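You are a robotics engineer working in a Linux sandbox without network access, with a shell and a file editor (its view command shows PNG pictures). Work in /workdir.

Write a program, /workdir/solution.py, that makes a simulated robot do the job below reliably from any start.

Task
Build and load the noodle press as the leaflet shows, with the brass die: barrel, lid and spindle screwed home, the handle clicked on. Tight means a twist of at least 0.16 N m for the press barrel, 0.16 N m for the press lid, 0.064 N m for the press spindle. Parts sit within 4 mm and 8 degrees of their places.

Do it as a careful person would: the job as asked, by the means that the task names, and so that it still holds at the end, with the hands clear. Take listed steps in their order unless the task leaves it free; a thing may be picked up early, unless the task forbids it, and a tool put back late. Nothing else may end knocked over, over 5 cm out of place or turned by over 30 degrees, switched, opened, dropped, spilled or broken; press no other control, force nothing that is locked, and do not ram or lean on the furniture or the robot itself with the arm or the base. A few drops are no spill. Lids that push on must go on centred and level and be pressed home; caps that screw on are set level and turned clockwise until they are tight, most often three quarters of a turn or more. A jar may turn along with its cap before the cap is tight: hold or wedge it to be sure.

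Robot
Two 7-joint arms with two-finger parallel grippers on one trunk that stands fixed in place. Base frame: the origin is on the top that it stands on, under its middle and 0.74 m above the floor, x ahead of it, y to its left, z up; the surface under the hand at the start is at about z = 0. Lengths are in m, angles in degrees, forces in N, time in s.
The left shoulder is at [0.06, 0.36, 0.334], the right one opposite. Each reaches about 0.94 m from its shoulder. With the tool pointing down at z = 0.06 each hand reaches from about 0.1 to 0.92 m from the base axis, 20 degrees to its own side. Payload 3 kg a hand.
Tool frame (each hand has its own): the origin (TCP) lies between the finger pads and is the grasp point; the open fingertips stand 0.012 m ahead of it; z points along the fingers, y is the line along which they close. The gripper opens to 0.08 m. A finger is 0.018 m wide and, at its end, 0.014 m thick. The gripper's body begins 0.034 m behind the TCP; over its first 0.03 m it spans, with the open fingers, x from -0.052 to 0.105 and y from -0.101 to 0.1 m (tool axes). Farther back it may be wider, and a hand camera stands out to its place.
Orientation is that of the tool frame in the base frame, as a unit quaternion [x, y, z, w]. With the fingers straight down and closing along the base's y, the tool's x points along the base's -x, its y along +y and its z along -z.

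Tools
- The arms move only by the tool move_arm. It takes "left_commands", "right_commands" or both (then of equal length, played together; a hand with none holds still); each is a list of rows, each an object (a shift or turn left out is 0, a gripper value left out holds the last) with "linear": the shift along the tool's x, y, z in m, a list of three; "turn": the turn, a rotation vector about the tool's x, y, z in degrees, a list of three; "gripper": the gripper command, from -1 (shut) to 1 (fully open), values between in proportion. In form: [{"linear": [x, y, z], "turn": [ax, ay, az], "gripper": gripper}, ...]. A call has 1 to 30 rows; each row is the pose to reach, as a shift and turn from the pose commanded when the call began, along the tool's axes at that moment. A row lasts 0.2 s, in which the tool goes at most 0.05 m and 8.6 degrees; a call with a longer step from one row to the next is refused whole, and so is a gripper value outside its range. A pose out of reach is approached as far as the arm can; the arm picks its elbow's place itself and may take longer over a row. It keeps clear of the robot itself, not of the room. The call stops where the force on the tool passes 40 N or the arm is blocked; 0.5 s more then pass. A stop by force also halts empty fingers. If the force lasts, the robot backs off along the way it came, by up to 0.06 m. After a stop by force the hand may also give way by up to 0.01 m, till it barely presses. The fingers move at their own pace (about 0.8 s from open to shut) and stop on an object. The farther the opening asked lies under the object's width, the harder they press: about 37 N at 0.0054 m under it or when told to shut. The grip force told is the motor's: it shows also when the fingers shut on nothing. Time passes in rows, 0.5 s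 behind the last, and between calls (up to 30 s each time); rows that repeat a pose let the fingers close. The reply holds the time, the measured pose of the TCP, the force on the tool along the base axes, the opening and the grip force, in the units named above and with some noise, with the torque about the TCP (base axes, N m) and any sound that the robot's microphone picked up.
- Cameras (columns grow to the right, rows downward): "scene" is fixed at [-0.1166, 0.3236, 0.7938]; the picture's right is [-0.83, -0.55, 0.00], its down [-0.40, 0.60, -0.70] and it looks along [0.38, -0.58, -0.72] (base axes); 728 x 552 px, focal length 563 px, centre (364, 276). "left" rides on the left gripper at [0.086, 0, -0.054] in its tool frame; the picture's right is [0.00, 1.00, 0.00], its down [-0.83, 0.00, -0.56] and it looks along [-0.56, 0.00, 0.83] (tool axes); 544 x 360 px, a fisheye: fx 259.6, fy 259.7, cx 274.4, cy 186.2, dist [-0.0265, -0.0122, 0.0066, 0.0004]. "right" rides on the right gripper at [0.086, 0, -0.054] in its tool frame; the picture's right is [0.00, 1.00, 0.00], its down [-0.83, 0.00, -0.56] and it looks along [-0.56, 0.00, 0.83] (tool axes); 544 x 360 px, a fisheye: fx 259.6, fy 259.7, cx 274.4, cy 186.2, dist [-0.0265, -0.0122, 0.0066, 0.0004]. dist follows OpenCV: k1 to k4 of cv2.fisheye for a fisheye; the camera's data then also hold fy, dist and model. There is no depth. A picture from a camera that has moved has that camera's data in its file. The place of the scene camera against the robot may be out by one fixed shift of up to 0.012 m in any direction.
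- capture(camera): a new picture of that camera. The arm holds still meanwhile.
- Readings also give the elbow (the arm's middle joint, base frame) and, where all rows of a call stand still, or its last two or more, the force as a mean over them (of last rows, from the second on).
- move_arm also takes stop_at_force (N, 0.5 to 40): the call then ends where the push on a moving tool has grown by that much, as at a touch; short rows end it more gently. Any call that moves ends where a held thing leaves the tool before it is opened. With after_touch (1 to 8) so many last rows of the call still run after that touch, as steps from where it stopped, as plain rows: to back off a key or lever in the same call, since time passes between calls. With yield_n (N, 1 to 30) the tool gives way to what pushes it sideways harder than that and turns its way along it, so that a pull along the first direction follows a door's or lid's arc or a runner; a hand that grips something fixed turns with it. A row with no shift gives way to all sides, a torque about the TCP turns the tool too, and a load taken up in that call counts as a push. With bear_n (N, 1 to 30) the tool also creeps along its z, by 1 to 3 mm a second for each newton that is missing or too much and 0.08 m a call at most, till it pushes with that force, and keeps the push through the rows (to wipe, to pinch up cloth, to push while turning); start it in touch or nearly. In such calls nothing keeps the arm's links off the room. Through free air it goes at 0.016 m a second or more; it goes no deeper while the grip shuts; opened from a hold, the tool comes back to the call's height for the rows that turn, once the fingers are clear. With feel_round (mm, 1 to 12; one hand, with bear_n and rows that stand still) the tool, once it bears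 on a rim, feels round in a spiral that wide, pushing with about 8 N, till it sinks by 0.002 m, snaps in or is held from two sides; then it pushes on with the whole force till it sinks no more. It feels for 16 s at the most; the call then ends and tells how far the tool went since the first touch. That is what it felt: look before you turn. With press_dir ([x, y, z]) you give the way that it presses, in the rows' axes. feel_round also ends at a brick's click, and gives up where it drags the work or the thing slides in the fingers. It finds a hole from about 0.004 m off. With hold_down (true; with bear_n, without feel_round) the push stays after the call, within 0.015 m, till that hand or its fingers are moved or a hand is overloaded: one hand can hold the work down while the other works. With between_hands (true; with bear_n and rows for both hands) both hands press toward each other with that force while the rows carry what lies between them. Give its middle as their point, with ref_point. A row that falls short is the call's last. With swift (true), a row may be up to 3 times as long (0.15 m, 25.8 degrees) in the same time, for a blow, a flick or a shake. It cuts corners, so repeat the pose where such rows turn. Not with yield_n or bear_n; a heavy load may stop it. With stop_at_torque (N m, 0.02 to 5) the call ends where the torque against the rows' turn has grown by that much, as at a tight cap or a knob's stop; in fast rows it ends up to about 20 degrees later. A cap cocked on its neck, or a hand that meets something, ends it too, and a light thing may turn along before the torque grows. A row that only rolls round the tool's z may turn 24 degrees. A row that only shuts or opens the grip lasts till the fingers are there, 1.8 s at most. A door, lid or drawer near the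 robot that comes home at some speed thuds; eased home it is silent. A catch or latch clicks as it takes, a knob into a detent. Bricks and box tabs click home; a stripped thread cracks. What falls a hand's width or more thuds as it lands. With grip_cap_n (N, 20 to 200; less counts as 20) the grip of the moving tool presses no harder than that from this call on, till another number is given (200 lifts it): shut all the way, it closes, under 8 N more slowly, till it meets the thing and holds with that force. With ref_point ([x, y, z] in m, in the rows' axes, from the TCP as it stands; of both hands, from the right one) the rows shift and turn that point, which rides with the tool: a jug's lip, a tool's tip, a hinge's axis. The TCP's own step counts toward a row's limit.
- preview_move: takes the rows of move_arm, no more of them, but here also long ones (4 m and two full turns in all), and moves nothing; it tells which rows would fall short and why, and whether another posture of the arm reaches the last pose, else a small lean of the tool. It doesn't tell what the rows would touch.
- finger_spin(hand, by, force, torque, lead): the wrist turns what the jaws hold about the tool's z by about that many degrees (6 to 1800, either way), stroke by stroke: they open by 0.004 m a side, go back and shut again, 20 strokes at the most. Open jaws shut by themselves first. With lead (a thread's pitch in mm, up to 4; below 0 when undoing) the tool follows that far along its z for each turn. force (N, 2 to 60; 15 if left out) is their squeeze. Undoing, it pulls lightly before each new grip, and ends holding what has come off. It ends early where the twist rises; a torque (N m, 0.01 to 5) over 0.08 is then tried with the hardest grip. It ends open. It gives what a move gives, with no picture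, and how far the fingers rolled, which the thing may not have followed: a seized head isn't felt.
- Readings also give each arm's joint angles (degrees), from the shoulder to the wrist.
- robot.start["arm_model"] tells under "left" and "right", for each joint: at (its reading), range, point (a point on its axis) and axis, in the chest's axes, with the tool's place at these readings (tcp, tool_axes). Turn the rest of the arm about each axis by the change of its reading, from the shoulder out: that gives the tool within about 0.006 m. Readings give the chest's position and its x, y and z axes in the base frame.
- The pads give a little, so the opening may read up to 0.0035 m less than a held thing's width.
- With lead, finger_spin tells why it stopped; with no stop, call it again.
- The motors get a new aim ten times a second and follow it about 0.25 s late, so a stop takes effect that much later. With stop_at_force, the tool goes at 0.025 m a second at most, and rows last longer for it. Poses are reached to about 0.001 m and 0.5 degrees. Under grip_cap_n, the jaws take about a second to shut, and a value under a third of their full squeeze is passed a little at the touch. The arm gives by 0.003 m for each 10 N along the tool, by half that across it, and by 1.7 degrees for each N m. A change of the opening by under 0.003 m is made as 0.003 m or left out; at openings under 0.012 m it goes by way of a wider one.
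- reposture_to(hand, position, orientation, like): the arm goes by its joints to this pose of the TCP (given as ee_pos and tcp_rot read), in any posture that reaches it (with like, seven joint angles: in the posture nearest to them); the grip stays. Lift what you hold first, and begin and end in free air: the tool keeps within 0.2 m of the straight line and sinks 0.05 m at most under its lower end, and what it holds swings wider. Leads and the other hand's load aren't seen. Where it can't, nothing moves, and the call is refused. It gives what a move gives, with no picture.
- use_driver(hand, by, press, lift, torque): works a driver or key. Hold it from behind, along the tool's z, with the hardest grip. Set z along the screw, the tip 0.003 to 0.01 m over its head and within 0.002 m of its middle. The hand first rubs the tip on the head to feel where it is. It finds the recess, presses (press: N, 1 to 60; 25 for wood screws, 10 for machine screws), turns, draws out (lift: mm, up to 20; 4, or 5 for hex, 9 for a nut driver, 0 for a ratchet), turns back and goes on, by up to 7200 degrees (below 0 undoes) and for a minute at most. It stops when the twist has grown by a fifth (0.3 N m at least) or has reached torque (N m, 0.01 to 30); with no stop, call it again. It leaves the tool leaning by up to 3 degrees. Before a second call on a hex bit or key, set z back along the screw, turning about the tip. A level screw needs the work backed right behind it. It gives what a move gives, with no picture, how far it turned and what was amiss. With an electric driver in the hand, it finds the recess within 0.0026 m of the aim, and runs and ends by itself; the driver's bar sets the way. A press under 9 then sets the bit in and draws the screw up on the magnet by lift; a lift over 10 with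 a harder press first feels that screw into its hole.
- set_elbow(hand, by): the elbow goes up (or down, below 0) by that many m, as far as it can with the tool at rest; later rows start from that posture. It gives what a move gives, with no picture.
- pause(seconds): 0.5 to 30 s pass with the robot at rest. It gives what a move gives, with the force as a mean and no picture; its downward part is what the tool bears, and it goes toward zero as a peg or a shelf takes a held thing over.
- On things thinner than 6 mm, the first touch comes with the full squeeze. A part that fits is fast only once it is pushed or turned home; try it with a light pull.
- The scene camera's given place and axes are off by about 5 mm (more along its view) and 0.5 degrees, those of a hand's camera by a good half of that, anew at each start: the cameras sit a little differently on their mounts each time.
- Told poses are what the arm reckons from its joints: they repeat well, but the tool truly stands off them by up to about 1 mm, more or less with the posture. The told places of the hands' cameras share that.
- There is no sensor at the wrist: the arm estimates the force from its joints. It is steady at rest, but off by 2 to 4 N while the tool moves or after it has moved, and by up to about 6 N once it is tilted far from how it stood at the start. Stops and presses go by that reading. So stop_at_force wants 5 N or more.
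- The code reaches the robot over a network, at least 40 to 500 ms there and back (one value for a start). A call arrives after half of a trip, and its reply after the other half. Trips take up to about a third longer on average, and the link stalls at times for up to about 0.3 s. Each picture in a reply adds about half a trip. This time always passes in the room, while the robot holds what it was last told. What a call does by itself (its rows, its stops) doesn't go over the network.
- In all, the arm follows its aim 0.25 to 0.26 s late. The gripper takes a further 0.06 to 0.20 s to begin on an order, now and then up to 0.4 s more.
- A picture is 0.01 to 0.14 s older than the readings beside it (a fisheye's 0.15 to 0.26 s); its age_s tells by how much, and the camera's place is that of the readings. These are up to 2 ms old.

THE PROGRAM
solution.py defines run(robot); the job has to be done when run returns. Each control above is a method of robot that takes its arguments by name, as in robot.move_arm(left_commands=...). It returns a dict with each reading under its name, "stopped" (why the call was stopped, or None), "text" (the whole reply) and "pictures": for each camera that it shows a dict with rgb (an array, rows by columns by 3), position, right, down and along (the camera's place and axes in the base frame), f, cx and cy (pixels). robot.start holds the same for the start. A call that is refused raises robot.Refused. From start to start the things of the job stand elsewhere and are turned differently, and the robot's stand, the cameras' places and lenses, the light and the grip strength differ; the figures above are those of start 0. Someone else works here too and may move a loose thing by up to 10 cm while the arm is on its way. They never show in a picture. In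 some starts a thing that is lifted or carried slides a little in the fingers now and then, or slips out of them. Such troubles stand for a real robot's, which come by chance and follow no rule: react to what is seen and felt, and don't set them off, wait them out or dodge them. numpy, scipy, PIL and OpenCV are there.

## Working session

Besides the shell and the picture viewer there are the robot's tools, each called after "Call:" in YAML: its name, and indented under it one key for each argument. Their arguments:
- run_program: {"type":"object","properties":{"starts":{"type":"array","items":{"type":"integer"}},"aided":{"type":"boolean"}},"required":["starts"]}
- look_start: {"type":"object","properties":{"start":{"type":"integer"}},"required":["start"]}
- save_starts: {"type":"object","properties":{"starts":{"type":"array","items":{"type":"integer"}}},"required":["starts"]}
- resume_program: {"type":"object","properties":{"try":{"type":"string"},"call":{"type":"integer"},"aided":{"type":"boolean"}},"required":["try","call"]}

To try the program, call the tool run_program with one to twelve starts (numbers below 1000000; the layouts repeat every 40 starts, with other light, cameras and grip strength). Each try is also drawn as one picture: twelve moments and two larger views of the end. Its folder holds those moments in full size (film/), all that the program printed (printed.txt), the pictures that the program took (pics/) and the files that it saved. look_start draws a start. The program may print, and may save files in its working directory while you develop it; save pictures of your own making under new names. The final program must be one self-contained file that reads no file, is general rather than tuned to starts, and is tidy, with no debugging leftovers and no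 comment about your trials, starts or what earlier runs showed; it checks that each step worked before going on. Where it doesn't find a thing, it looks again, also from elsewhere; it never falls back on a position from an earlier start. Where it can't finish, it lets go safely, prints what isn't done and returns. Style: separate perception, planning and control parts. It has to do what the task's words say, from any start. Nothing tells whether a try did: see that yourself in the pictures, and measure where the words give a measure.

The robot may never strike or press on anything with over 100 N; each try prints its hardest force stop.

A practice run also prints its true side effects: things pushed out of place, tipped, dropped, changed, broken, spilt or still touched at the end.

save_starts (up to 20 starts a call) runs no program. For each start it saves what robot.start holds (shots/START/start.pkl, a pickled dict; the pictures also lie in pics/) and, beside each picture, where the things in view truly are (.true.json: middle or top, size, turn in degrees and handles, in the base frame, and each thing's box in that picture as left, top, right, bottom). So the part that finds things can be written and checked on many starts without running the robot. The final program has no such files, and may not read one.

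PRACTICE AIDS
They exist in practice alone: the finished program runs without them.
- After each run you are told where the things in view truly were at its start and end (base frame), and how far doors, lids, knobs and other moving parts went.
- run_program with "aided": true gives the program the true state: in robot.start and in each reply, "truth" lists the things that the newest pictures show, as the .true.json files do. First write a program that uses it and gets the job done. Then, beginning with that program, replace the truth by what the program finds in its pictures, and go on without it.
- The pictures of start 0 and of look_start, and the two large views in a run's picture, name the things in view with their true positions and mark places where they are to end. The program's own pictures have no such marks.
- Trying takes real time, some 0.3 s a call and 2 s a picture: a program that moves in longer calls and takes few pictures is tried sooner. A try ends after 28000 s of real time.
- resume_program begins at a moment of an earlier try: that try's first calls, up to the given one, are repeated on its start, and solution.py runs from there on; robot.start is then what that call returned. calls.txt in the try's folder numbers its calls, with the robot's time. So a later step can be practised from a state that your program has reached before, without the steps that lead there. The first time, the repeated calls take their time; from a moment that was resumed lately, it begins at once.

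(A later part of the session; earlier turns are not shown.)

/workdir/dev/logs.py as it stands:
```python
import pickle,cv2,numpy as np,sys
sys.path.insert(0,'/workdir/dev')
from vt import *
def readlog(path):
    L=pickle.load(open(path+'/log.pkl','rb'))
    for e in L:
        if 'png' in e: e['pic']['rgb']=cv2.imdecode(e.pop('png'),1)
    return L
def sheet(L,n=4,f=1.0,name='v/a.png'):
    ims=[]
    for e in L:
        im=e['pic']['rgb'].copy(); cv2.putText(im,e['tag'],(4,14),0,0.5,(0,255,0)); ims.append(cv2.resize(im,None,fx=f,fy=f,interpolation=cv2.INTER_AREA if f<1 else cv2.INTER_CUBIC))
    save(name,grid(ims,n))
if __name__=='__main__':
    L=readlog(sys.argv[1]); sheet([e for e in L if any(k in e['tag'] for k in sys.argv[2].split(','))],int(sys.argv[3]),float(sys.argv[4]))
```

```bash
cd /workdir; cat src/b1_view.py
```

```text
# =============================================================================================
# Perception
# =============================================================================================

# A colour is a stretch of the plane (log red/green, log blue/green), measured from the colour of
# the table's wood, which takes out the camera's colour cast: its two ends and its half width.
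COLOURS = {
    "wood": ((-0.01, 0.015), (0.02, -0.03), 0.045),
    "red": ((0.40, 0.18), (1.20, 0.05), 0.20),
    "blue": ((-0.28, 0.45), (-0.65, 0.80), 0.16),
    "brass": ((0.12, -0.38), (0.18, -0.95), 0.13),
    "steel": ((-0.06, 0.11), (-0.16, 0.27), 0.06),
    "cream": ((-0.05, 0.06), (-0.08, 0.12), 0.035),
    "walnut": ((0.11, 0.05), (0.24, 0.02), 0.075),
    "beech": ((0.09, -0.07), (0.16, -0.20), 0.055),
}


class Eye:
    """What has been learnt about one hand camera: its true mounting, and its colour cast."""

    def __init__(self):
        self.mount = np.eye(4)
        self.wood = np.zeros(2, np.float32)


class View:
    """One picture of a hand camera."""

    def __init__(self, picture, eye, tool, gap):
        axes = np.stack([picture["right"], picture["down"], picture["along"]], axis=1)
        self.told = frame(picture["position"], Rotation.from_matrix(axes).as_matrix())
        self.eye, self.tool, self.gap = eye, tool, gap
        self.focal = np.array([picture["f"], picture["fy"]])
        self.centre = np.array([picture["cx"], picture["cy"]])
        self.lens = np.append(picture["dist"][::-1], 1.0)
        rgb = cv2.GaussianBlur(picture["rgb"].astype(np.float32), (0, 0), 0.7)
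        self.chroma = np.log((rgb[..., ::2] + 6) / (rgb[..., 1:2] + 6))
        tone = np.log(rgb + 25)
        self.tone = np.dstack([tone.mean(axis=2), 2.5 * (tone[..., ::2] - tone[..., 1:2])])
        self.free = self.unobstructed()

    @property
    def camera(self):
        return self.told @ self.eye.mount

    def project(self, points, camera=None):
        camera = self.camera if camera is None else camera
        local = (points - camera[:3, 3]) @ camera[:3, :3]
        off_axis = np.hypot(local[..., :1], local[..., 1:2]) + 1e-12
        angle = np.minimum(np.arctan2(off_axis, local[..., 2:]), 1.5)
        bent = angle * np.polyval(self.lens, angle ** 2)
        return self.centre + self.focal * bent * local[..., :2] / off_axis

    def cover(self, clouds, spare=0):
        """A mask of the pixels that convex bodies, given as clouds of points, take up."""
        mask = np.zeros(self.chroma.shape[:2], np.uint8)
        for cloud in clouds:
            hull = cv2.convexHull(self.project(cloud).round().astype(np.int32))
            cv2.fillConvexPoly(mask, hull, 1)
        return cv2.dilate(mask, np.ones((2 * spare + 1,) * 2, np.uint8))

    def unobstructed(self):
        """1 where the picture shows the room, 0 where it shows the hand or the lens's rim."""
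        rows, columns = np.indices(self.chroma.shape[:2])
        inside = np.hypot(columns - self.centre[0], rows - self.centre[1]) < 0.99 * self.focal[0]
        bodies = [apply(self.tool, body) for body in finger_bodies(self.gap)]
        bodies += [apply(self.tool, box_points((-0.02, 0.021), (y, y + 0.02), (-0.033, -0.05)))
                   for y in np.arange(-0.1, 0.09, 0.02)]
        return (inside & (self.cover(bodies, spare=3) == 0)).astype(np.float32)

    def likeness(self, chroma, colour):
        """From 0 to 1, how well these chroma values suit the named colour."""
        start, end, width = (np.array(value, np.float32) for value in COLOURS[colour])
        offset, span = chroma - self.eye.wood - start, end - start
        along = np.clip(offset @ span / (span @ span), 0, 1)
        miss = np.linalg.norm(offset - along[..., None] * span, axis=-1)
        return np.clip(2 - 1.5 * miss / width, 0, 1)


def sample(image, pixels):
    """The image's values at an array of pixel positions; 0 outside it."""
    grid = pixels.reshape(-1, pixels.shape[-2], 2).astype(np.float32)
    return cv2.remap(image, grid, None, cv2.INTER_LINEAR).reshape(pixels.shape[:-1] + image.shape[2:])


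def outline(cones, viewpoint):
    """Points on the rims and flanks of cones as seen from a viewpoint, and the way they run."""
    points, tangents, rims = [], [], set()
    for cone in cones:
        axis, first, second = cone.cross_axes()
        start, end = np.array(cone.start), np.array(cone.end)
        for middle, radius in ((cone.start, cone.start_radius), (cone.end, cone.end_radius)):
            if radius < 0.001 or (middle, radius) in rims:
                continue
            rims.add((middle, radius))
            phi = np.linspace(0, 2 * np.pi, max(12, int(radius * 2000)), endpoint=False)[:, None]
            spokes = np.cos(phi) * first + np.sin(phi) * second
            points.append(middle + radius * spokes)
            tangents.append(np.cross(axis, spokes))
        length, along = np.linalg.norm(end - start), (viewpoint - start) @ axis
        outward = viewpoint - start - along * axis
        radius = cone.start_radius + (cone.end_radius - cone.start_radius) * along / length
        if length > 0.005 and np.linalg.norm(outward) > abs(radius):
            spread = np.degrees(np.arccos(radius / np.linalg.norm(outward)))
            shares = np.linspace(0, 1, int(length / 0.003) + 2)[1:-1, None]
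            for spoke in (turn(axis, way * spread) @ unit(outward) for way in (1, -1)):
                foot, head = start + cone.start_radius * spoke, end + cone.end_radius * spoke
                points.append(foot + shares * (head - foot))
                tangents.append(np.tile(unit(head - foot), (len(shares), 1)))
    return np.vstack(points), np.vstack(tangents)


def in_sight(points, viewpoint, cones):
    """Which points no cone hides from the viewpoint."""
    reach = np.array([0.3, 1, 2, 3.5, 5, 7, 10, 14, 19, 25, 32, 40, 50, 62, 76, 92]) / 1000
    rays = points[:, None] + reach[:, None] * unit(viewpoint - points)[:, None]
    return np.all([cone.clearance(rays).min(axis=1) > -0.0002 for cone in cones], axis=0)


class Edges:
    """The edges that a view shows near the outline of a thing at a supposed pose."""

    def __init__(self, view, name, pose, reach, others=()):
        self.view, kind = view, KINDS[name]
        viewpoint = apply(np.linalg.inv(pose), view.camera[:3, 3])
        points, tangents = outline(kind.edges or kind.solids, viewpoint)
        pixels = view.project(apply(pose, points))
        along = unit(view.project(apply(pose, points + 1e-4 * tangents)) - pixels)
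        solids = [cone.placed(pose) for cone in kind.edges or kind.solids] + list(others)
        seen = in_sight(apply(pose, points), view.camera[:3, 3], solids)
        seen &= sample(view.free, pixels) > 0.99
        self.points, self.pixels, along = points[seen], pixels[seen], along[seen]
        self.normals = along[:, ::-1] * (1, -1)
        self.offsets = self.weights = np.zeros((0, 5))
        if seen.any():
            self.search(along, reach, kind.colour)

    def search(self, along, reach, colour):
        """Note the strongest steps across the outline that have the thing's colour on a side."""
        steps = np.arange(-np.ceil(reach) - 3, np.ceil(reach) + 3.1, 0.5)
        lines = self.pixels[:, None] + steps[:, None] * self.normals[:, None]
        strips = lines + np.array([-1.5, 0, 1.5])[:, None, None, None] * along[:, None]
        tone = sample(self.view.tone, strips).mean(axis=0)
        chroma = sample(self.view.chroma, strips).mean(axis=0)
        own = self.view.likeness(chroma, colour)
        if colour == "walnut":
            own = np.maximum(own, self.view.likeness(chroma, "steel"))
        free = sample(self.view.free, lines)
        slope = np.linalg.norm(tone[:, 4:] - tone[:, :-4], axis=-1)
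        before, peak, after = slope[:, 2:-4], slope[:, 3:-3], slope[:, 4:-2]
        weights = peak ** 2 / (peak ** 2 + 0.09 ** 2) * ((peak > before) & (peak >= after))
        weights *= (0.15 + 0.85 * np.maximum(own[:, 10:], own[:, :-10])) * free[:, 5:-5]
        offsets = steps[5:-5] + 0.25 * (before - after) / np.minimum(before - 2 * peak + after, -1e-9)
        best = np.argsort(-weights, axis=1)[:, :5]
        self.offsets = np.take_along_axis(offsets, best, 1)
        self.weights = np.take_along_axis(weights, best, 1)

    def shifts(self, pose, mount=None):
        """How far each outline point moves across the outline if the thing is at `pose`."""
        camera = None if mount is None else self.view.told @ mount
        return np.sum((self.view.project(apply(pose, self.points), camera) - self.pixels)
                      * self.normals, axis=1)


def align(edges, shifts_at, count, search):
    """The `count` unknowns, each about -1 to 1, that lay the outlines onto the edges.

    With `search`, all their combinations are tried first; then the nearest edges pull.
    Returns the unknowns and the share of the outline that lies on an edge.
    """
    offsets = np.vstack([each.offsets for each in edges])
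    weights = np.vstack([each.weights for each in edges])
    values = np.zeros(count)
    if len(offsets) < 12:
        return values, 0.0
    slopes = np.stack([shifts_at(0.01 * way) - shifts_at(values) for way in np.eye(count)], 1) * 100
    blur = 2.0
    if search:
        ticks = np.linspace(-1, 1, int(min(3000 ** (1 / count), 25)) | 1)
        trials = np.stack(np.meshgrid(*[ticks] * count), -1).reshape(-1, count)
        blur = max(1.0, 0.6 * (ticks[1] - ticks[0]) * np.median(np.linalg.norm(slopes, axis=1)))
        bins = np.arange(-40, 41) * blur / 2
        pull = np.max(weights[..., None] * np.exp(-0.5 * ((offsets[..., None] - bins) / blur) ** 2), 1)
        index = np.clip(np.rint(trials @ slopes.T * 2 / blur).astype(int) + 40, 0, 80)
        scores = pull[np.arange(len(pull)), index].mean(axis=1)
        values = trials[np.argmax(scores * (1 - 0.03 * np.sum(trials ** 2, axis=1)))]
    rows = np.arange(len(offsets))
    for width in np.geomspace(blur, 0.8, 7):
        misses = offsets - shifts_at(values)[:, None]
        pulls = weights * np.exp(-0.5 * (misses / width) ** 2)
        best = np.argmax(pulls, axis=1)
        weighted = slopes.T * pulls[rows, best]
        values = values + np.linalg.solve(weighted @ slopes + 4 * np.eye(count),
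                                          weighted @ misses[rows, best] - 4 * values)
    misses = offsets - shifts_at(values)[:, None]
    return values, float(np.max(weights * np.exp(-0.5 * (misses / 1.2) ** 2), axis=1).mean())


def refine(name, pose, views, shifts, turns=(), pivot=None, others=()):
    """Fit a thing's outline to views.  Returns its pose and the share of the outline found.

    It may move by up to each of the vectors `shifts`, and turn about `pivot` by up to each of
    the rotation vectors `turns`.
    """
    shifts, turns = np.reshape(shifts, (-1, 3)), np.reshape(turns, (-1, 3))
    pivot = pose[:3, 3] if pivot is None else pivot
    sweep = np.linalg.norm(shifts) + 0.001 * np.linalg.norm(turns)
    support = 0.0
    for scale in (1.0, 0.3):
        def placed(values, start=pose):
            shift, rotation = np.split(scale * values, [len(shifts)])
            return frame(pivot + shift @ shifts, turn(rotation @ turns, 1)) @ frame(-pivot) @ start

        reaches = [scale * sweep * view.focal[0] / distance(view.camera, pose) for view in views]
        edges = [Edges(view, name, pose, 2 + min(reach, 30), others)
                 for view, reach in zip(views, reaches)]
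        values, support = align(
            edges, lambda values: np.concatenate([each.shifts(placed(values)) for each in edges]),
            len(shifts) + len(turns), search=True)
        pose = placed(values)
    return pose, support


def calibrate(eye, stand, views):
    """Find a camera's true mounting from its views of the stand.  Returns the stand's pose."""
    poses = [refine("stand", stand, [view], 0.008 * view.camera[:3, :3].T)[0] for view in views]
    support = 0.0
    for _ in range(3):
        def unknowns(values, mount=eye.mount, pose=stand):
            return (mount @ frame(0.004 * values[:3], turn(values[3:6], 0.6)),
                    shifted(pose, (*0.01 * values[6:8], 0.001 * values[8]))
                    @ frame(axes=turn(UP, 2 * values[9])))

        def shifts_at(values):
            mount, pose = unknowns(values)
            return np.concatenate([each.shifts(pose, mount) for each in edges])

        edges = [Edges(view, "stand", pose, 3) for view, pose in zip(views, poses)]
        start = least_squares(lambda values: np.append(shifts_at(values), 2 * values), np.zeros(10)).x
        values, support = align(edges, lambda values: shifts_at(start + values), 10, search=False)
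        eye.mount, stand = unknowns(start + values)
        poses = [stand] * len(views)
    return stand, support
```

```bash
cd /workdir; cat src/b2_find.py
```

```text
def bodies(cones):
    return [cone.surface(rings=2, around=20) for cone in cones]


def likeness_of(name, pose, views, others):
    """How much of a thing's silhouette has its colour, and how much of a band around it is wood."""
    kind, inside, around = KINDS[name], [], []
    for view in views:
        shape = view.cover(bodies(cones_of(name, pose)))
        width = int(3 + 0.004 * view.focal[0] / distance(view.camera, pose))
        band = cv2.dilate(shape, np.ones((2 * width + 1,) * 2, np.uint8))
        band -= cv2.dilate(shape, np.ones((5, 5), np.uint8))
        core = view.cover(bodies(cone.placed(pose) for cone in kind.plain or kind.solids))
        core = cv2.erode(core, np.ones((3, 3), np.uint8))
        usable = view.free > 0
        inside.append(view.likeness(view.chroma[usable & (core > 0)], kind.colour))
        band = usable & (band > 0)
        around.append(np.maximum(view.likeness(view.chroma[band], "wood"),
                                 view.cover(bodies(others), spare=2)[band]))
    inside, around = np.concatenate(inside), np.concatenate(around)
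    return inside.sum() / (len(inside) + 10), (around.sum() + 10) / (len(around) + 20)


class Chart:
    """Views laid out on level planes over the table, so that they can be searched like maps."""

    CELL = 0.003

    def __init__(self, views, middle=(0.39, 0.0), half=(0.35, 0.75)):
        self.views = views
        self.corner = np.subtract(middle[:2], half)
        cells = np.indices(np.rint(2 * np.array(half) / self.CELL).astype(int) + 1)
        self.places = self.corner + self.CELL * np.moveaxis(cells, 0, -1)

    def layers(self, colour, height, hidden):
        """For each view: where it sees the colour at this height, where it sees at all, and
        how steeply it looks down."""
        points = np.dstack([self.places, np.full(self.places.shape[:2], height)])
        for view in self.views:
            pixels = view.project(points)
            seen = sample(view.free * (1 - view.cover(bodies(hidden), spare=2)), pixels)
            yield (view.likeness(sample(view.chroma, pixels), colour), seen,
                   unit(view.camera[:3, 3] - points)[..., 2])

    def sections(self, name, pose, heights):
        """The signed distance from a thing's solids, on small level grids around the origin."""
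        ticks = np.arange(-38, 39) * self.CELL
        points = np.stack(np.meshgrid(ticks, ticks, heights, indexing="ij"), -1)
        return np.min([cone.clearance(points) for cone in cones_of(name, pose)], axis=0)

    def candidates(self, name, rest, hidden, count=3):
        """The likeliest poses of a thing that rests on the table at the angle `rest`."""
        kind, pose = KINDS[name], resting(name, rest)
        heights = np.arange(0.001, 0.1, 0.003)
        sections = self.sections(name, pose, heights)
        areas = np.sum(sections < 0, axis=(0, 1))
        height = heights[areas > 0.93 * areas.max()][-1]
        total = weight = 0
        for like, seen, steep in self.layers(kind.colour, height, hidden):
            total, weight = total + like * seen * steep ** 8, weight + seen * steep ** 8
        known = np.minimum(weight / 0.02, 1).astype(np.float32)
        like = (total / (weight + 1e-6) * known).astype(np.float32)
        yaws = np.arange(0, (kind.period or 1) if rest % 180 == 0 else 180, 10)
        scores = []
        for yaw in yaws:
            plan = ndimage.rotate(sections.min(axis=2), yaw, reshape=False, order=1, cval=1.0)
            masks = [mask / mask.sum() for mask in (plan < 0, np.abs(plan - 0.009) < 0.005)]
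            inside, around = (cv2.filter2D(like, -1, mask) / (cv2.filter2D(known, -1, mask) + 0.1)
                              for mask in masks)
            scores.append(inside - around)
        best, score = np.argmax(scores, axis=0), np.max(scores, axis=0)
        peaks = np.argwhere((score == ndimage.maximum_filter(score, 13))
                            & (score > max(0.15, 0.6 * score.max())))
        peaks = sorted(map(tuple, peaks), key=lambda cell: -score[cell])[:count]
        return [resting(name, rest, yaws[best[cell]] + flip, self.places[cell])
                for cell in peaks for flip in ((0,) if rest % 180 == 0 else (0, 180))]


class Clutter:
    """Whatever else stands on the table, as the distance from it.

    Its footprint is where no view sees wood.  It is taken to be no taller than it is wide, and to
    slope away from the robot as a propped-up leaflet does.
    """

    CELL = 0.006
    TALLEST = 0.28

    def __init__(self, chart, known):
        wood = sightings = 0
        for like, seen, _ in chart.layers("wood", 0.0, known):
            wood = np.maximum(wood, ndimage.uniform_filter(like * seen, 3))
            sightings = sightings + seen
        footprint = ndimage.binary_opening((wood < 0.5) & (sightings > 0.9), np.ones((3, 3)))
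        footprint = ndimage.binary_closing(footprint, np.ones((3, 3)))[::2, ::2]
        labels, _ = ndimage.label(footprint)
        widths = np.sqrt(np.bincount(labels.ravel()))[labels] * self.CELL
        depths = np.zeros(footprint.shape)
        for row in range(1, len(depths)):
            depths[row] = (depths[row - 1] + self.CELL) * footprint[row]
        slope = 1.8 * ndimage.maximum_filter1d(depths, 9, axis=1)
        self.heights = np.minimum(np.minimum(slope, widths), self.TALLEST) * footprint
        levels = np.arange(0, self.TALLEST + 0.08, self.CELL)
        self.field = ndimage.distance_transform_edt(levels >= self.heights[..., None]) * self.CELL
        self.corner = np.append(chart.corner, 0.0)

    def clearance(self, points):
        cells = np.moveaxis((points - self.corner) / self.CELL, -1, 0)
        return ndimage.map_coordinates(self.field, cells, order=1, mode="nearest") - self.CELL / 2


@dataclass
class Sighting:
    pose: np.ndarray
    score: float


CARRIERS = {"dough": ("saucer", 0.004), "spindle": ("block", 0.006)}


class Finder:
    """Finds the things of the job in views, given what the scene already holds."""

    SURE = 0.2

    def __init__(self, scene):
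        self.scene = scene

    def others(self, name, alike=False):
        """The solids of all other things, or only of those that share a colour with this one."""
        return [cone for other, pose in self.scene.things.items()
                if other != name and (not alike or KINDS[other].colour == KINDS[name].colour)
                for cone in cones_of(other, pose)]

    def rate(self, name, pose, views, support):
        fill, free = likeness_of(name, pose, views, self.others(name))
        self.parts = (support, fill, free)
        s = Sighting(pose, float(support * fill ** 2 * free ** 3))
        s.parts = self.parts
        return s

    def settle(self, name, pose, views, reach=0.008):
        """Fit a thing that rests near `pose`, sliding and turning it on the table."""
        middle = middle_of(name, pose)
        views = sorted((view for view in views if sample(view.free, view.project(middle[None]))[0]),
                       key=lambda view: np.linalg.norm(view.camera[:3, 3] - middle))[:4]
        if not views:
            s = Sighting(pose, 0.0); s.parts = (0, 0, 0); return s
        upright = abs(pose[2, 2]) > 0.9
        turns, pivot = ([] if upright and not KINDS[name].period else [9 * UP]), middle
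        shifts = [reach * X, reach * Y]
        if name == "spindle" and upright:
            shifts, turns, pivot = [], [7 * X, 7 * Y, 30 * UP], apply(pose, 0.012 * UP)
        nearby = [cone for cone in self.others(name)
                  if np.linalg.norm(np.subtract(cone.start, middle)[:2]) < 0.15]
        pose, support = refine(name, pose, views, shifts, turns, pivot, nearby)
        return self.rate(name, pose, views, support)

    def find(self, name, chart):
        """The best sighting of a thing anywhere on the chart, however it lies."""
        hidden = self.others(name, alike=True)
        poses = [pose for rest in KINDS[name].rests for pose in chart.candidates(name, rest, hidden)]
        carrier, height = CARRIERS.get(name, (None, 0))
        if carrier in self.scene.things:
            poses.append(frame(self.scene.things[carrier][:3, 3] + height * UP))
        sightings = [self.settle(name, pose, chart.views) for pose in poses]
        self.last = sightings
        return max(sightings, key=lambda each: each.score, default=Sighting(np.eye(4), 0.0))
```

```bash
cd /workdir; cat src/c_plan.py
```

```text
# =============================================================================================
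# Planning
# =============================================================================================

class Kinematics:
    """One arm's forward and inverse kinematics, for stacks of poses, from the robot's model."""

    def __init__(self, start, name):
        model, chest = start["arm_model"][name], np.array(start["chest position"])
        self.side = 1 if name == "left" else -1
        self.at, self.limits = np.array(model["at"]), np.array(model["range"])
        self.points = np.array(model["point"]) + chest
        self.axes = unit(np.array(model["axis"]))
        self.tool = frame(np.array(model["tcp"]) + chest,
                          Rotation.from_matrix(np.array(model["tool_axes"]).T).as_matrix())
        self.shoulder = self.points[0]

    def chain(self, joints):
        """The tool's poses, and a point on and the direction of every joint's axis."""
        pose = np.tile(np.eye(4), (len(joints), 1, 1))
        points, axes = [], []
        for angle, point, axis in zip((joints - self.at).T, self.points, self.axes):
            points.append(pose[:, :3, :3] @ point + pose[:, :3, 3])
            axes.append(pose[:, :3, :3] @ axis)
            step = np.tile(np.eye(4), (len(joints), 1, 1))
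            step[:, :3, :3] = turn(angle[:, None] * axis, 1.0)
            step[:, :3, 3] = point - step[:, :3, :3] @ point
            pose = pose @ step
        return pose @ self.tool, np.stack(points, 1), np.stack(axes, 1)

    def solve(self, targets):
        """Joint angles with the elbow up, and how far (degrees) they keep from their limits.

        The margin is below zero where a target is out of reach.
        """
        bearing = heading(targets[:, :3, 3] - self.shoulder)
        yaw = heading(np.cross(targets[:, :3, 1], UP))
        joints = np.tile([0.0, 10.0, 0.0, 125.0, 0.0, 45.0, 0.0], (len(targets), 1))
        joints[:, 0] = -self.side * bearing
        middle = self.limits[6].mean()
        joints[:, 6] = middle + wrap(self.side * (yaw - bearing) - middle)
        for _ in range(22):
            tool, points, axes = self.chain(joints)
            twist = targets[:, :3, :3] @ np.swapaxes(tool[:, :3, :3], 1, 2)
            error = np.hstack([targets[:, :3, 3] - tool[:, :3, 3],
                               0.2 * Rotation.from_matrix(twist).as_rotvec()])
            levers = np.cross(axes, tool[:, None, :3, 3] - points)
            jacobian = np.concatenate([levers, 0.2 * axes], axis=2)
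            drift = np.zeros_like(joints)
            drift[:, 2] = -0.5 * np.radians(joints[:, 2])
            gram = np.swapaxes(jacobian, 1, 2) @ jacobian + 1e-5 * np.eye(6)
            wanted = error - np.einsum("nji,nj->ni", jacobian, drift)
            step = drift + (jacobian @ np.linalg.solve(gram, wanted[..., None]))[..., 0]
            joints = np.clip(joints + np.clip(np.degrees(step), -20, 20), *self.limits.T)
        margin = np.minimum(joints - self.limits[:, 0], self.limits[:, 1] - joints)
        margin[:, 3] = np.minimum(3 * margin[:, 3], joints[:, 3] - 40)
        return joints, np.where(np.linalg.norm(error, axis=1) < 1e-3, margin.min(axis=1), -1.0)

    def links(self, joints):
        """Points along the upper arm, the forearm and the wrist."""
        tool, points, _ = self.chain(joints)
        wrist = tool[:, :3, 3] - 0.207 * tool[:, :3, 2]
        shoulder, elbow, forearm_end = points[:, 0], points[:, 3], points[:, 5]
        along = [shoulder + t * (elbow - shoulder) for t in (0, 0.33, 0.67, 1)]
        along += [elbow + t * (forearm_end - elbow) for t in (0.25, 0.5, 0.75, 1)]
        return np.stack(along + [wrist], 1)


HAND_BODY = np.vstack([
    box_points((-0.018, 0.018), np.linspace(-0.1, 0.1, 15), (-0.034,)),
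    box_points((-0.023, 0.023), np.linspace(-0.102, 0.102, 9), (-0.06, -0.11)),
    box_points((0.0,), (-0.102, 0.102), (-0.034, -0.06, -0.085, -0.14)),
    box_points((-0.053, -0.035), (-0.018, 0, 0.018), (-0.043, -0.063, -0.083)),
    box_points((0.075,), (-0.017, 0, 0.017), (-0.058, -0.08)),
    box_points((0.094,), (-0.017, 0, 0.017), (-0.047, -0.083)),
    box_points((0.109,), (-0.017, 0, 0.017), (-0.068,)),
    box_points((0.04, 0.058), (-0.008, 0.008), (-0.075,)),
    drum(0.046, -0.19, -0.11).surface(rings=3, around=10),
])
LINK_RADIUS = 0.065


def hand_points(opening):
    """Points on the outside of the hand, in the tool's frame."""
    finger = np.vstack([box_points((-0.009, 0, 0.009), (0.0, 0.014), (FINGERTIP, 0.0)),
                        box_points((-0.011, 0.011), (0.021, 0.027), (-0.014, -0.024))])
    finger[:, 1] += opening / 2
    return np.vstack([HAND_BODY, finger, finger * (1, -1, 1)])


POLE = (drum(0.048, 0, 0.04), drum(0.034, 0.04, 0.9),
        Cone((-0.1, 0, 0.095), (0.072, 0, 0.095), 0.034, 0.034))


def arm_foot(shoulder):
    return drum(0.105, 0, 0.44, at=shoulder[:2])


class Scene:
    """What is known of the table: the things of the job, and clutter as a map of heights."""

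    def __init__(self, shoulders):
        self.things = {}
        self.fixed = list(POLE) + [arm_foot(shoulder) for shoulder in shoulders]
        self.clutter = None

    def clearance(self, points, without=()):
        """For each group of points (the last but one axis), the room to the nearest obstacle."""
        room = np.full(points.shape[:-1], 0.2)
        if self.clutter is not None:
            room = np.minimum(room, self.clutter.clearance(points))
        cones = self.fixed + [cone for name, pose in self.things.items() if name not in without
                              for cone in cones_of(name, pose)]
        flat = points.reshape(-1, 3)
        low, high = flat.min(axis=0), flat.max(axis=0)
        for cone in cones:
            reach = max(cone.start_radius, cone.end_radius) + 0.06
            ends = np.array([cone.start, cone.end])
            if np.all(ends.max(axis=0) + reach > low) and np.all(ends.min(axis=0) - reach < high):
                room = np.minimum(room, cone.clearance(points))
        return room.min(axis=-1)


@dataclass(frozen=True)
class Grip:
    """Where the fingers take a part: heights along its axis, and its width there."""
    height: float
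    width: float
    lying_heights: tuple


GRIPS = {
    "die": Grip(0.018, 0.044, (0.007,)),
    "barrel": Grip(0.075, 0.051, (0.074, 0.042)),
    "dough": Grip(0.058, 0.040, (0.042, 0.030)),
    "piston": Grip(0.027, 0.044, (0.013,)),
    "lid": Grip(0.020, 0.058, (0.015,)),
    "spindle": Grip(0.080, 0.020, (0.078,)),
    "handle": Grip(0.016, 0.026, ()),
}


@dataclass
class Grasp:
    arm: object
    tool: np.ndarray
    opening: float
    lean: float
    cost: float


class Planner:
    """Chooses arms, grasps, viewpoints and routes that keep clear of everything in the scene."""

    LEAST_ROOM = 0.003
    APPROACH = 0.05

    def __init__(self, scene, arms):
        self.scene, self.arms = scene, arms

    def other(self, arm):
        return next(each for each in self.arms if each is not arm)

    def room(self, arm, tools, joints, opening, load=None, without=()):
        """The least clearance of hand, load and arm at each of these poses."""
        points = hand_points(opening)
        points = apply(tools, points if load is None else np.vstack([points, load]))
        links = arm.kinematics.links(joints)
        room = np.minimum(self.scene.clearance(points, without),
                          self.scene.clearance(links[:, 5:], without) - LINK_RADIUS + 0.02)
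        return np.where(points[:, :len(hand_points(0)), 2].min(axis=1) < 0.0015, -1.0, room)

    def rate(self, arm, tools, opening, without=(), retreat=None):
        """The cost of working at each pose and of getting away from it; infinite where unfit."""
        tools = np.asarray(tools)
        back = -tools[:, :3, 2] if retreat is None else retreat
        stages = [tools, shifted(tools, 0.025 * back), shifted(tools, self.APPROACH * back),
                  shifted(tools, self.APPROACH * back + 0.06 * UP)]
        room, margin = np.full(len(tools), 0.03), np.full(len(tools), 30.0)
        wrist = None
        for stage in stages:
            fit = np.flatnonzero((room > self.LEAST_ROOM) & (margin > 4))
            if len(fit):
                joints, reach = arm.kinematics.solve(stage[fit])
                margin[fit] = np.minimum(margin[fit], reach)
                room[fit] = np.minimum(room[fit], self.room(arm, stage[fit], joints, opening,
                                                            without=without))
                if wrist is None:
                    wrist = np.abs(joints[:, 6] + 30) / 180
        cost = 0.012 / np.maximum(room, 1e-4) + 12 / np.maximum(margin, 1e-2) + 0.3 * wrist
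        return np.where((room > self.LEAST_ROOM) & (margin > 4), cost, np.inf)

    def grasp_poses(self, name, pose):
        """Candidate tool poses on a part, each with its lean."""
        grip, axis = GRIPS[name], pose[:3, 2]
        leans = (0, -15, 15, -30, 30, -45, 45, -52, 36)
        if abs(axis[2]) > 0.7:
            yaws = {"handle": np.array([0, 180]), "spindle": np.arange(90, 450, 60)}.get(
                name, np.arange(0, 360, 15)) + heading(pose[:3, 0])
            heights = (grip.height if axis[2] > 0 else SHAPES[name][0].end[2] - grip.height,)
        else:
            yaws, heights = heading(axis) + np.array([0, 180]), grip.lying_heights
        for height in heights:
            for lean in leans:
                point = apply(pose, height * UP)
                lowest = 0.003 + FINGERTIP * np.cos(np.radians(lean)) + 0.009 * abs(
                    np.sin(np.radians(lean)))
                point[2] = max(point[2], lowest)
                for yaw in yaws:
                    yield frame(point, hand_axes(yaw, lean)), lean

    def grasps(self, name, pose, arms=None, upright_hand=False):
        """The fit grasps on a part that lies at `pose`, the best first."""
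        candidates = [(tool, lean) for tool, lean in self.grasp_poses(name, pose)
                      if lean == 0 or not upright_hand]
        tools = np.array([tool for tool, _ in candidates])
        body = apply(tools, HAND_BODY)
        clear = np.min([cone.clearance(body).min(axis=1) for cone in cones_of(name, pose)], axis=0)
        found = []
        for spare in (0.018, 0.010):
            opening = min(GRIPS[name].width + spare, 0.08)
            for arm in arms or self.arms:
                costs = self.rate(arm, tools, opening, without=(name,))
                found += [Grasp(arm, tool, opening, lean, cost + abs(lean) / 60 + 0.012 / spare)
                          for (tool, lean), cost, room in zip(candidates, costs, clear)
                          if np.isfinite(cost) and room > 0.001]
        return sorted(found, key=lambda grasp: grasp.cost)

    def route(self, arm, goal, load=None, without=()):
        """Up, across and down to `goal`, as low as is safe: three paths and the joints across."""
        start, opening = arm.aim, max(arm.gap, 0.02)
        best = None
        for height in (0.0, 0.12, 0.16, 0.20, 0.25, 0.30, 0.35, 0.42):
            above = [shifted(pose, max(height - pose[2, 3], 0) * UP) for pose in (start, goal)]
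            (first, last), margin = arm.kinematics.solve(np.array(above))
            if margin[1] < 0:
                continue
            if margin[0] < 0 or np.abs(first - arm.joints)[[4, 6]].max() > 150:
                first = arm.joints
            joints = first + np.linspace(0, 1, 24)[:, None] * (last - first)
            tools = arm.kinematics.chain(joints)[0]
            room = self.room(arm, tools, joints, opening, load, without)
            room = np.minimum(room, tools[:, 2, 3] - 0.05)
            wanted = min(0.025, room[0] - 0.002, room[-1] - 0.002)
            score = min(room.min() - wanted, 0) + min(room.min() - 0.02, 0)
            if best is None or score > best[0] + 1e-4:
                best = (score, room.min(), above[0], first, last)
            if score == 0:
                break
        if best is None or best[1] < self.LEAST_ROOM:
            raise Trouble(f"there is no free way for the {arm.name} arm")
        return best[2:]
```

```bash
cd /workdir; cat src/d_control.py; cat dev/env.py
```

```text
# =============================================================================================
# Control
# =============================================================================================

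class Slipped(Trouble):
    """The held part has left the fingers."""


class Link:
    """The robot, with its latest readings."""

    def __init__(self, robot):
        self.robot = robot
        self.readings = dict(robot.start)

    def call(self, tool, **arguments):
        try:
            reply = getattr(self.robot, tool)(**arguments)
        except self.robot.Refused as refusal:
            raise Trouble(f"{tool} was refused: {refusal}") from None
        if "left_ee_pos" in reply:
            self.readings = reply
        return reply


class Arm:
    """Moves one arm and keeps track of the pose that it was last told to hold."""

    ROWS_PER_CALL = 30
    PARKED = (0.0, -30.0, -90.0, 110.0, -30.0, 70.0, -45.0)

    def __init__(self, link, name):
        self.link, self.name = link, name
        self.kinematics = Kinematics(link.robot.start, name)
        self.side = self.kinematics.side
        self.aim = self.pose
        self.parked = False

    def reading(self, key):
        return self.link.readings[f"{self.name}_{key}"]

    @property
    def pose(self):
        return frame(self.reading("ee_pos"), Rotation.from_quat(self.reading("tcp_rot")).as_matrix())

    @property
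    def joints(self):
        return np.array(self.reading("joint angles"))

    @property
    def gap(self):
        return self.reading("finger_gap")

    def rows(self, poses):
        steps = np.linalg.inv(self.aim) @ np.asarray(poses)
        turns = Rotation.from_matrix(steps[:, :3, :3]).as_rotvec(degrees=True)
        return [{"linear": step[:3, 3].tolist(), "turn": rotation.tolist()}
                for step, rotation in zip(steps, turns)]

    def send(self, rows, **options):
        return self.link.call("move_arm", **{f"{self.name}_commands": rows}, **options)

    def reaches(self, poses):
        """Whether the robot itself expects to get along these poses."""
        picks = np.unique(np.linspace(0, len(poses) - 1, self.ROWS_PER_CALL).round().astype(int))
        rows = self.rows(np.asarray(poses)[picks])
        return "fall short" not in self.link.call(
            "preview_move", **{f"{self.name}_commands": rows})["text"]

    def follow(self, poses, **options):
        """Go along the poses, one a row.  Returns why the arm stopped early, or None."""
        self.parked = False
        for first in range(0, len(poses), self.ROWS_PER_CALL):
            batch = poses[first:first + self.ROWS_PER_CALL]
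            stopped = self.send(self.rows(batch), **options)["stopped"]
            self.aim = np.array(batch[-1])
            if stopped or distance(self.aim, self.pose) > 0.012:
                self.aim = self.pose
                if stopped and "left the tool" in stopped:
                    raise Slipped("the part slipped out of the fingers")
                return stopped or "the arm fell short"
        return None

    def go(self, poses, **options):
        """Follow the poses through free air, and come to rest at the last."""
        stopped = self.follow(list(poses) + [poses[-1]], **options)
        if stopped:
            raise Trouble(f"the {self.name} arm did not get through: {stopped}")

    def move(self, goal, step=0.04, **options):
        self.go(straight_path(self.aim, goal, step), **options)

    def reposture(self, joints):
        goal = self.kinematics.chain(np.array([joints]))[0][0]
        self.link.call("reposture_to", hand=self.name, position=goal[:3, 3].tolist(),
                       orientation=Rotation.from_matrix(goal[:3, :3]).as_quat().tolist(),
                       like=[float(angle) for angle in joints])
        self.aim, self.parked = self.pose, False

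    def cross(self, first, last, step):
        """Swing from one posture to another, gently at both ends."""
        tools = self.kinematics.chain(first + np.linspace(0, 1, 12)[:, None] * (last - first))[0]
        effort = max(max(distance(a, b) / step, angle_between(a, b) / 7.5)
                     for a, b in zip(tools, tools[1:])) * 11
        poses = self.kinematics.chain(first + eased(effort)[:, None] * (last - first))[0]
        if not self.parked and distance(poses[0], self.aim) < 0.045 and angle_between(
                poses[0], self.aim) < 8.5 and self.reaches(poses):
            self.follow(poses)
        if np.abs(self.joints - last).max() > 14 or distance(self.pose, poses[-1]) > 0.01:
            self.reposture(last)

    def park(self):
        if not self.parked:
            self.reposture(self.PARKED)
            self.parked = True

    def open_to(self, opening):
        self.send([{"gripper": float(np.clip(opening / 0.04 - 1, -1, 1))}])
        return self.gap

    def picture(self):
        return self.link.call("capture", camera=self.name)


def eased(steps):
    """Fractions of a way that takes `steps` full steps, with shorter ones at both ends."""
    count = int(np.ceil(steps)) + 2
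    speeds = np.minimum(1.0, (np.minimum(np.arange(count), np.arange(count)[::-1]) + 1) / 3)
    return np.cumsum(speeds) / speeds.sum()


def straight_path(start, goal, step=0.04, turn_step=8.0):
    swing = Rotation.from_matrix(start[:3, :3].T @ goal[:3, :3]).as_rotvec(degrees=True)
    steps = max(distance(start, goal) / step, np.linalg.norm(swing) / turn_step)
    return [frame((1 - t) * start[:3, 3] + t * goal[:3, 3], start[:3, :3] @ turn(swing, t))
            for t in eased(steps)]

import sys,glob,time,pickle,os
sys.path.insert(0,'/workdir/dev')
from logs import readlog,save,grid
exec(''.join(open(f).read() for f in sorted(glob.glob('/workdir/src/*.py'))))
np.set_printoptions(precision=4,suppress=True,linewidth=170)
RUNS=sorted(glob.glob('runs/026_*')+glob.glob('runs/027_*'))
NAMES={'brass vermicelli die':'die','rice dough roll':'dough','press piston':'piston','press barrel':'barrel','press lid':'lid','press spindle':'spindle','press handle':'handle','dough saucer':'saucer','spindle block':'block','steel ribbon die':'ribbon','leaflet':'leaflet'}
HT=dict(die=.014,dough=.06,piston=.024,barrel=.092,lid=.037,spindle=.1,handle=.023,saucer=.014,block=.03,ribbon=.014,leaflet=.265)
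def true_pose(n,t):
    R=turn(UP,t['yaw'])@turn(Y,t['tilt']) if t['tilt']>45 else turn(UP,t['yaw'])
    return frame(np.array(t['centre'])-R[:,2]*HT[n]/2,R)
def truth(es):
    T={}
    for e in es:
        for t in e['truth']:
            if t['name'] in NAMES: T[NAMES[t['name']]]=true_pose(NAMES[t['name']],t)
    if 'ribbon' in T: T['stand']=frame((T['ribbon'][0,3]+.05,T['ribbon'][1,3]-.24,0))
    return T
def mkview(e,eyes):
    v=View(e['pic'],eyes[e['arm']],e['tool'],e['gap']); v.rgb=e['pic']['rgb']; v.tag=e['tag']; return v
def set_wood(eyes,L):
    for a,eye in eyes.items():
        vs=[mkview(e,eyes) for e in L if e['tag']=='survey' and e['arm']==a]
        G=box_points(np.linspace(.15,.5,30),np.linspace(-.6,.5,80),(0,))
        eye.wood=np.median(np.vstack([sample(v.chroma,v.project(G))[sample(v.free,v.project(G))>.99] for v in vs]),0)
def overlay(v,items,f=3,box=None,pad=25,size=None):
    im=cv2.resize(v.rgb,None,fx=f,fy=f,interpolation=cv2.INTER_CUBIC); allp=[]
    im=np.clip(im*(110/max(np.median(v.rgb),60)),0,255).astype(np.uint8)
    cs,_=cv2.findContours(cv2.resize(v.free,None,fx=f,fy=f).round().astype(np.uint8),cv2.RETR_LIST,cv2.CHAIN_APPROX_NONE); cv2.drawContours(im,cs,-1,(255,0,255),1)
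    for j,(n,pose) in enumerate(items):
        E=Edges(v,n,pose,3); allp.append(E.pixels)
        for u,w in E.pixels: cv2.circle(im,(int(round((u+.5)*f-.5)),int(round((w+.5)*f-.5))),1,[(0,255,0),(0,255,255),(255,255,0)][j%3],-1)
    if size:
        c=(allp[0].mean(0) if len(allp[0]) else np.array([272,180]))*f; im=cv2.getRectSubPix(im,(size,size),tuple(map(float,c)))
    cv2.putText(im,v.tag,(3,13),0,.45,(255,255,255))
    return im
def prepared(r):
    L=readlog(r); eyes={a:Eye() for a in('left','right')}; set_wood(eyes,L); T=truth(L[:8]); S={}
    for a in eyes:
        vs=[mkview(e,eyes) for e in L if e['tag']=='stand' and e['arm']==a]
        if len(vs)>=3: S[a]=calibrate(eyes[a],T['stand'],vs)[0]
    return L,eyes,T,S
def ortho(v,o,u,w,n,res,tick=0.01):
    a=(np.arange(n)-n/2+.5)*res; P=o+a[None,:,None]*u+a[:,None,None]*w
    im=np.clip(sample(v.rgb,v.project(P))*1.5,0,255).astype(np.uint8)
    for k in range(-20,21):
        for j in range(-20,21): cv2.circle(im,(int(n/2+k*tick/res),int(n/2+j*tick/res)),1 if (k or j) else 3,(0,255,255),-1)
    return im
```

```bash
cd /workdir; cat dev/collect1.py dev/logs.py dev/p5.py; cat start0/pics/000_scene.true.json 2>/dev/null | head -50; ls start0/pics shots/0
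```

```text
import pickle, time
NAMES={'brass vermicelli die':'die','rice dough roll':'dough','press piston':'piston','press barrel':'barrel','press lid':'lid','press spindle':'spindle','press handle':'handle','dough saucer':'saucer','spindle block':'block'}
class Leaf:
    def __init__(s,t): s.T=np.linalg.inv(frame((*t['centre'][:2],0),turn(UP,t['yaw']+90)))
    def clearance(s,P):
        q=P@s.T[:3,:3].T+s.T[:3,3]; u=q[...,0]+0.097
        return np.maximum.reduce([-u*0.866+q[...,2]*0.5,np.abs(q[...,1])-0.21,q[...,2]-0.265])
def true_pose(n,t):
    H=SHAPES[n][-1].end[2] if n!='handle' else 0.023
    if t['tilt']>45: R=turn(UP,t['yaw'])@turn(Y,t['tilt'])
    else: R=turn(UP,t['yaw'])
    return frame(np.array(t['centre'])-R[:,2]*H/2,R)
class Rig:
    def __init__(s,robot):
        s.link=Link(robot); s.arms=[Arm(s.link,n) for n in ('left','right')]
        s.scene=Scene([a.kinematics.shoulder for a in s.arms]); s.plan=Planner(s.scene,s.arms); s.log=[]; s.truth={}
    def snap(s,arm,tag):
        r=arm.picture(); p=dict(r['pictures'][arm.name]); rgb=p.pop('rgb')
        s.log.append(dict(tag=tag,arm=arm.name,pic=p,png=cv2.imencode('.png',rgb)[1],truth=r['truth'],tool=arm.pose,gap=arm.gap,joints=arm.joints))
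        for t in r['truth']:
            s.truth[t['name']]=t
            if t['name'] in NAMES: s.scene.things[NAMES[t['name']]]=true_pose(NAMES[t['name']],t)
            if t['name']=='leaflet': s.scene.clutter=Leaf(t)
            if t['name']=='steel ribbon die' and 'stand' not in s.scene.things: s.scene.things['stand']=frame((t['centre'][0]+0.05,t['centre'][1]-0.24,0))
    def travel(s,arm,goal,load=None,without=()):
        o=s.plan.other(arm)
        if not o.parked:
            if o.aim[2,3]<0.33: o.follow(straight_path(o.aim,shifted(o.aim,(0.34-o.aim[2,3])*UP)))
            if o.pose[2,3]<0.25: print('   low park',o.pose[:3,3])
            o.park()
        above,first,last=s.plan.route(arm,goal,load,without)
        if not arm.parked and distance(above,arm.aim)>0.005: arm.follow(straight_path(arm.aim,above))
        arm.cross(first,last,0.045); arm.move(goal)
def run(robot):
    g=Rig(robot)
    try:
        for a in g.arms:
            a.open_to(0.08)
            if a.aim[2,3]<0.36: a.move(shifted(a.aim,(0.36-a.aim[2,3])*UP))
        for a in g.arms[::-1]:
            for y in (0.5,0.32,0.14,-0.04)[::a.side]:
                g.travel(a,frame((0.35,a.side*y,0.36),hand_axes(-90*a.side,-21))); a.go([a.aim]); g.snap(a,'survey')
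        S=g.scene.things['stand']; print('stand',S[:3,3],'t',g.link.readings['time_s'])
        for a in g.arms:
            P=[frame(S[:3,3]+UP*z,hand_axes(-90*a.side+dy))@frame((-dx,0,0)) for dy,z,dx in ((-90,0.13,0),(0,0.13,0),(0,0.2,-0.03),(90,0.13,0),(0,0.28,-0.02))]
            ok=a.kinematics.solve(np.array(P))[1]>4
            for p,o in zip(P,ok):
                if o:
                    try: g.travel(a,p); a.go([a.aim]); g.snap(a,'stand')
                    except Trouble as e: print('stand view',a.name,e)
        for n in GRIPS:
            t0=time.time(); G=g.plan.grasps(n,g.scene.things[n]); dt=time.time()-t0
            print(n,len(G),[(x.arm.name[0],x.lean,float(round(x.cost,1))) for x in G[:1]],end=' ')
            if n=='barrel': G=[x for x in G if np.linalg.norm(x.tool[:3,3]-apply(g.scene.things[n],0.042*UP))<0.01]
            for x in G[:3]:
                a=x.arm
                try:
                    a.open_to(x.opening)
                    g.travel(a,shifted(x.tool,-0.06*x.tool[:3,2])); a.go([a.aim])
                    old=g.scene.things[n]; g.snap(a,'hover '+n); d=g.scene.things[n][:3,3]-old[:3,3]
                    if np.linalg.norm(d)>0.003: print('   MOVED',n,d.round(3)); break
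                    if not a.reaches([x.tool]): print('   no reach'); continue
                    a.move(x.tool,0.012); g.snap(a,'at '+n)
                    if n=='dough': a.open_to(0.046); a.open_to(0.040); a.open_to(0.0365); g.link.call('pause',seconds=0.5)
                    else: a.open_to(0)
                    g.snap(a,'grip '+n); gap=a.gap; f=a.reading('finger_force')
                    try:
                        a.move(shifted(x.tool,0.1*UP),0.03); g.snap(a,'held '+n)
                        print('gap',gap,f,a.gap,((g.scene.things[n][:3,3]-old[:3,3]-0.1*UP)*1000).round(0),g.truth[[k for k in NAMES if NAMES[k]==n][0]]['tilt'])
                        a.move(shifted(x.tool,0.035*UP)); a.move(x.tool,0.005,stop_at_force=8)
                    except Slipped:
                        g.snap(a,'slip '+n); print('SLIP at',(a.pose[:3,3]-x.tool[:3,3]).round(3),[(np.subtract(t['centre'],old[:3,3]).round(3),t['tilt']) for t in g.log[-1]['truth'] if NAMES.get(t['name'])==n])
                    a.open_to(x.opening); a.move(shifted(a.aim,-0.06*x.tool[:3,2])); g.snap(a,'after '+n)
                    break
                except Trouble as e:
                    print('   trouble',e)
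                    if a.gap<x.opening-0.003: a.open_to(x.opening); a.move(shifted(a.aim,-0.06*x.tool[:3,2])); break
    finally:
        pickle.dump(g.log,open('log.pkl','wb'))
import pickle,cv2,numpy as np,sys
sys.path.insert(0,'/workdir/dev')
from vt import *
def readlog(path):
    L=pickle.load(open(path+'/log.pkl','rb'))
    for e in L:
        if 'png' in e: e['pic']['rgb']=cv2.imdecode(e.pop('png'),1)
    return L
def sheet(L,n=4,f=1.0,name='v/a.png'):
    ims=[]
    for e in L:
        im=e['pic']['rgb'].copy(); cv2.putText(im,e['tag'],(4,14),0,0.5,(0,255,0)); ims.append(cv2.resize(im,None,fx=f,fy=f,interpolation=cv2.INTER_AREA if f<1 else cv2.INTER_CUBIC))
    save(name,grid(ims,n))
if __name__=='__main__':
    L=readlog(sys.argv[1]); sheet([e for e in L if any(k in e['tag'] for k in sys.argv[2].split(','))],int(sys.argv[3]),float(sys.argv[4]))
from env import *
class Sc: pass
ims=[]
for r in RUNS[int(sys.argv[1])::int(sys.argv[2])]:
    if len(sys.argv)>3: L,eyes,T,S=prepared(r)
    else: L=readlog(r); eyes={a:Eye() for a in('left','right')}; set_wood(eyes,L); T=truth(L[:8])
    vs=[mkview(e,eyes) for e in L[:8]]; sc=Sc(); sc.things={}; F=Finder(sc); ch=Chart(vs); t=time.time(); out=r[-2:]+' '
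    for n in KINDS:
        s=F.find(n,ch); sc.things[n]=s.pose
        err=np.linalg.norm((middle_of(n,s.pose)-middle_of(n,T[n]))[:2])*1000
        good=[x for x in F.last if np.linalg.norm(middle_of(n,x.pose)-middle_of(n,T[n]))<.012]
        riv=max([x for x in F.last if not any(x is g for g in good)],key=lambda x:x.score,default=None)
        g=max(good,key=lambda x:x.score,default=None)
        f=lambda x:'-' if x is None else '%02d:%02d:%02d'%tuple(np.minimum(np.array(x.parts)*100,99))
        bad='!' if err>7 or s.pose[:3,2]@T[n][:3,2]<.97 or (n=='stand' and abs(wrap(heading(s.pose[:3,0]),120))>3) else ''
        out+='%s%s %s/%s '%(bad,n[:3],f(g),f(riv))
    cl=Clutter(ch,[c for n,p in sc.things.items() for c in cones_of(n,p)]+list(POLE)+[arm_foot((.06,y)) for y in(.36,-.36)])
    print(out.replace('0.','.'),'%.0fs'%(time.time()-t),flush=True)
    im=cv2.applyColorMap((np.sqrt(cl.heights/.28)*255).astype(np.uint8),cv2.COLORMAP_JET)[::-1,::-1,::-1]; ims.append(cv2.resize(im,None,fx=2,fy=2,interpolation=0))
save('v/c%s.png'%sys.argv[1],grid(ims,3))
shots/0:
pics
start.pkl

start0/pics:
000_left.json
000_left.png
000_right.json
000_right.png
000_scene.json
000_scene.png
```

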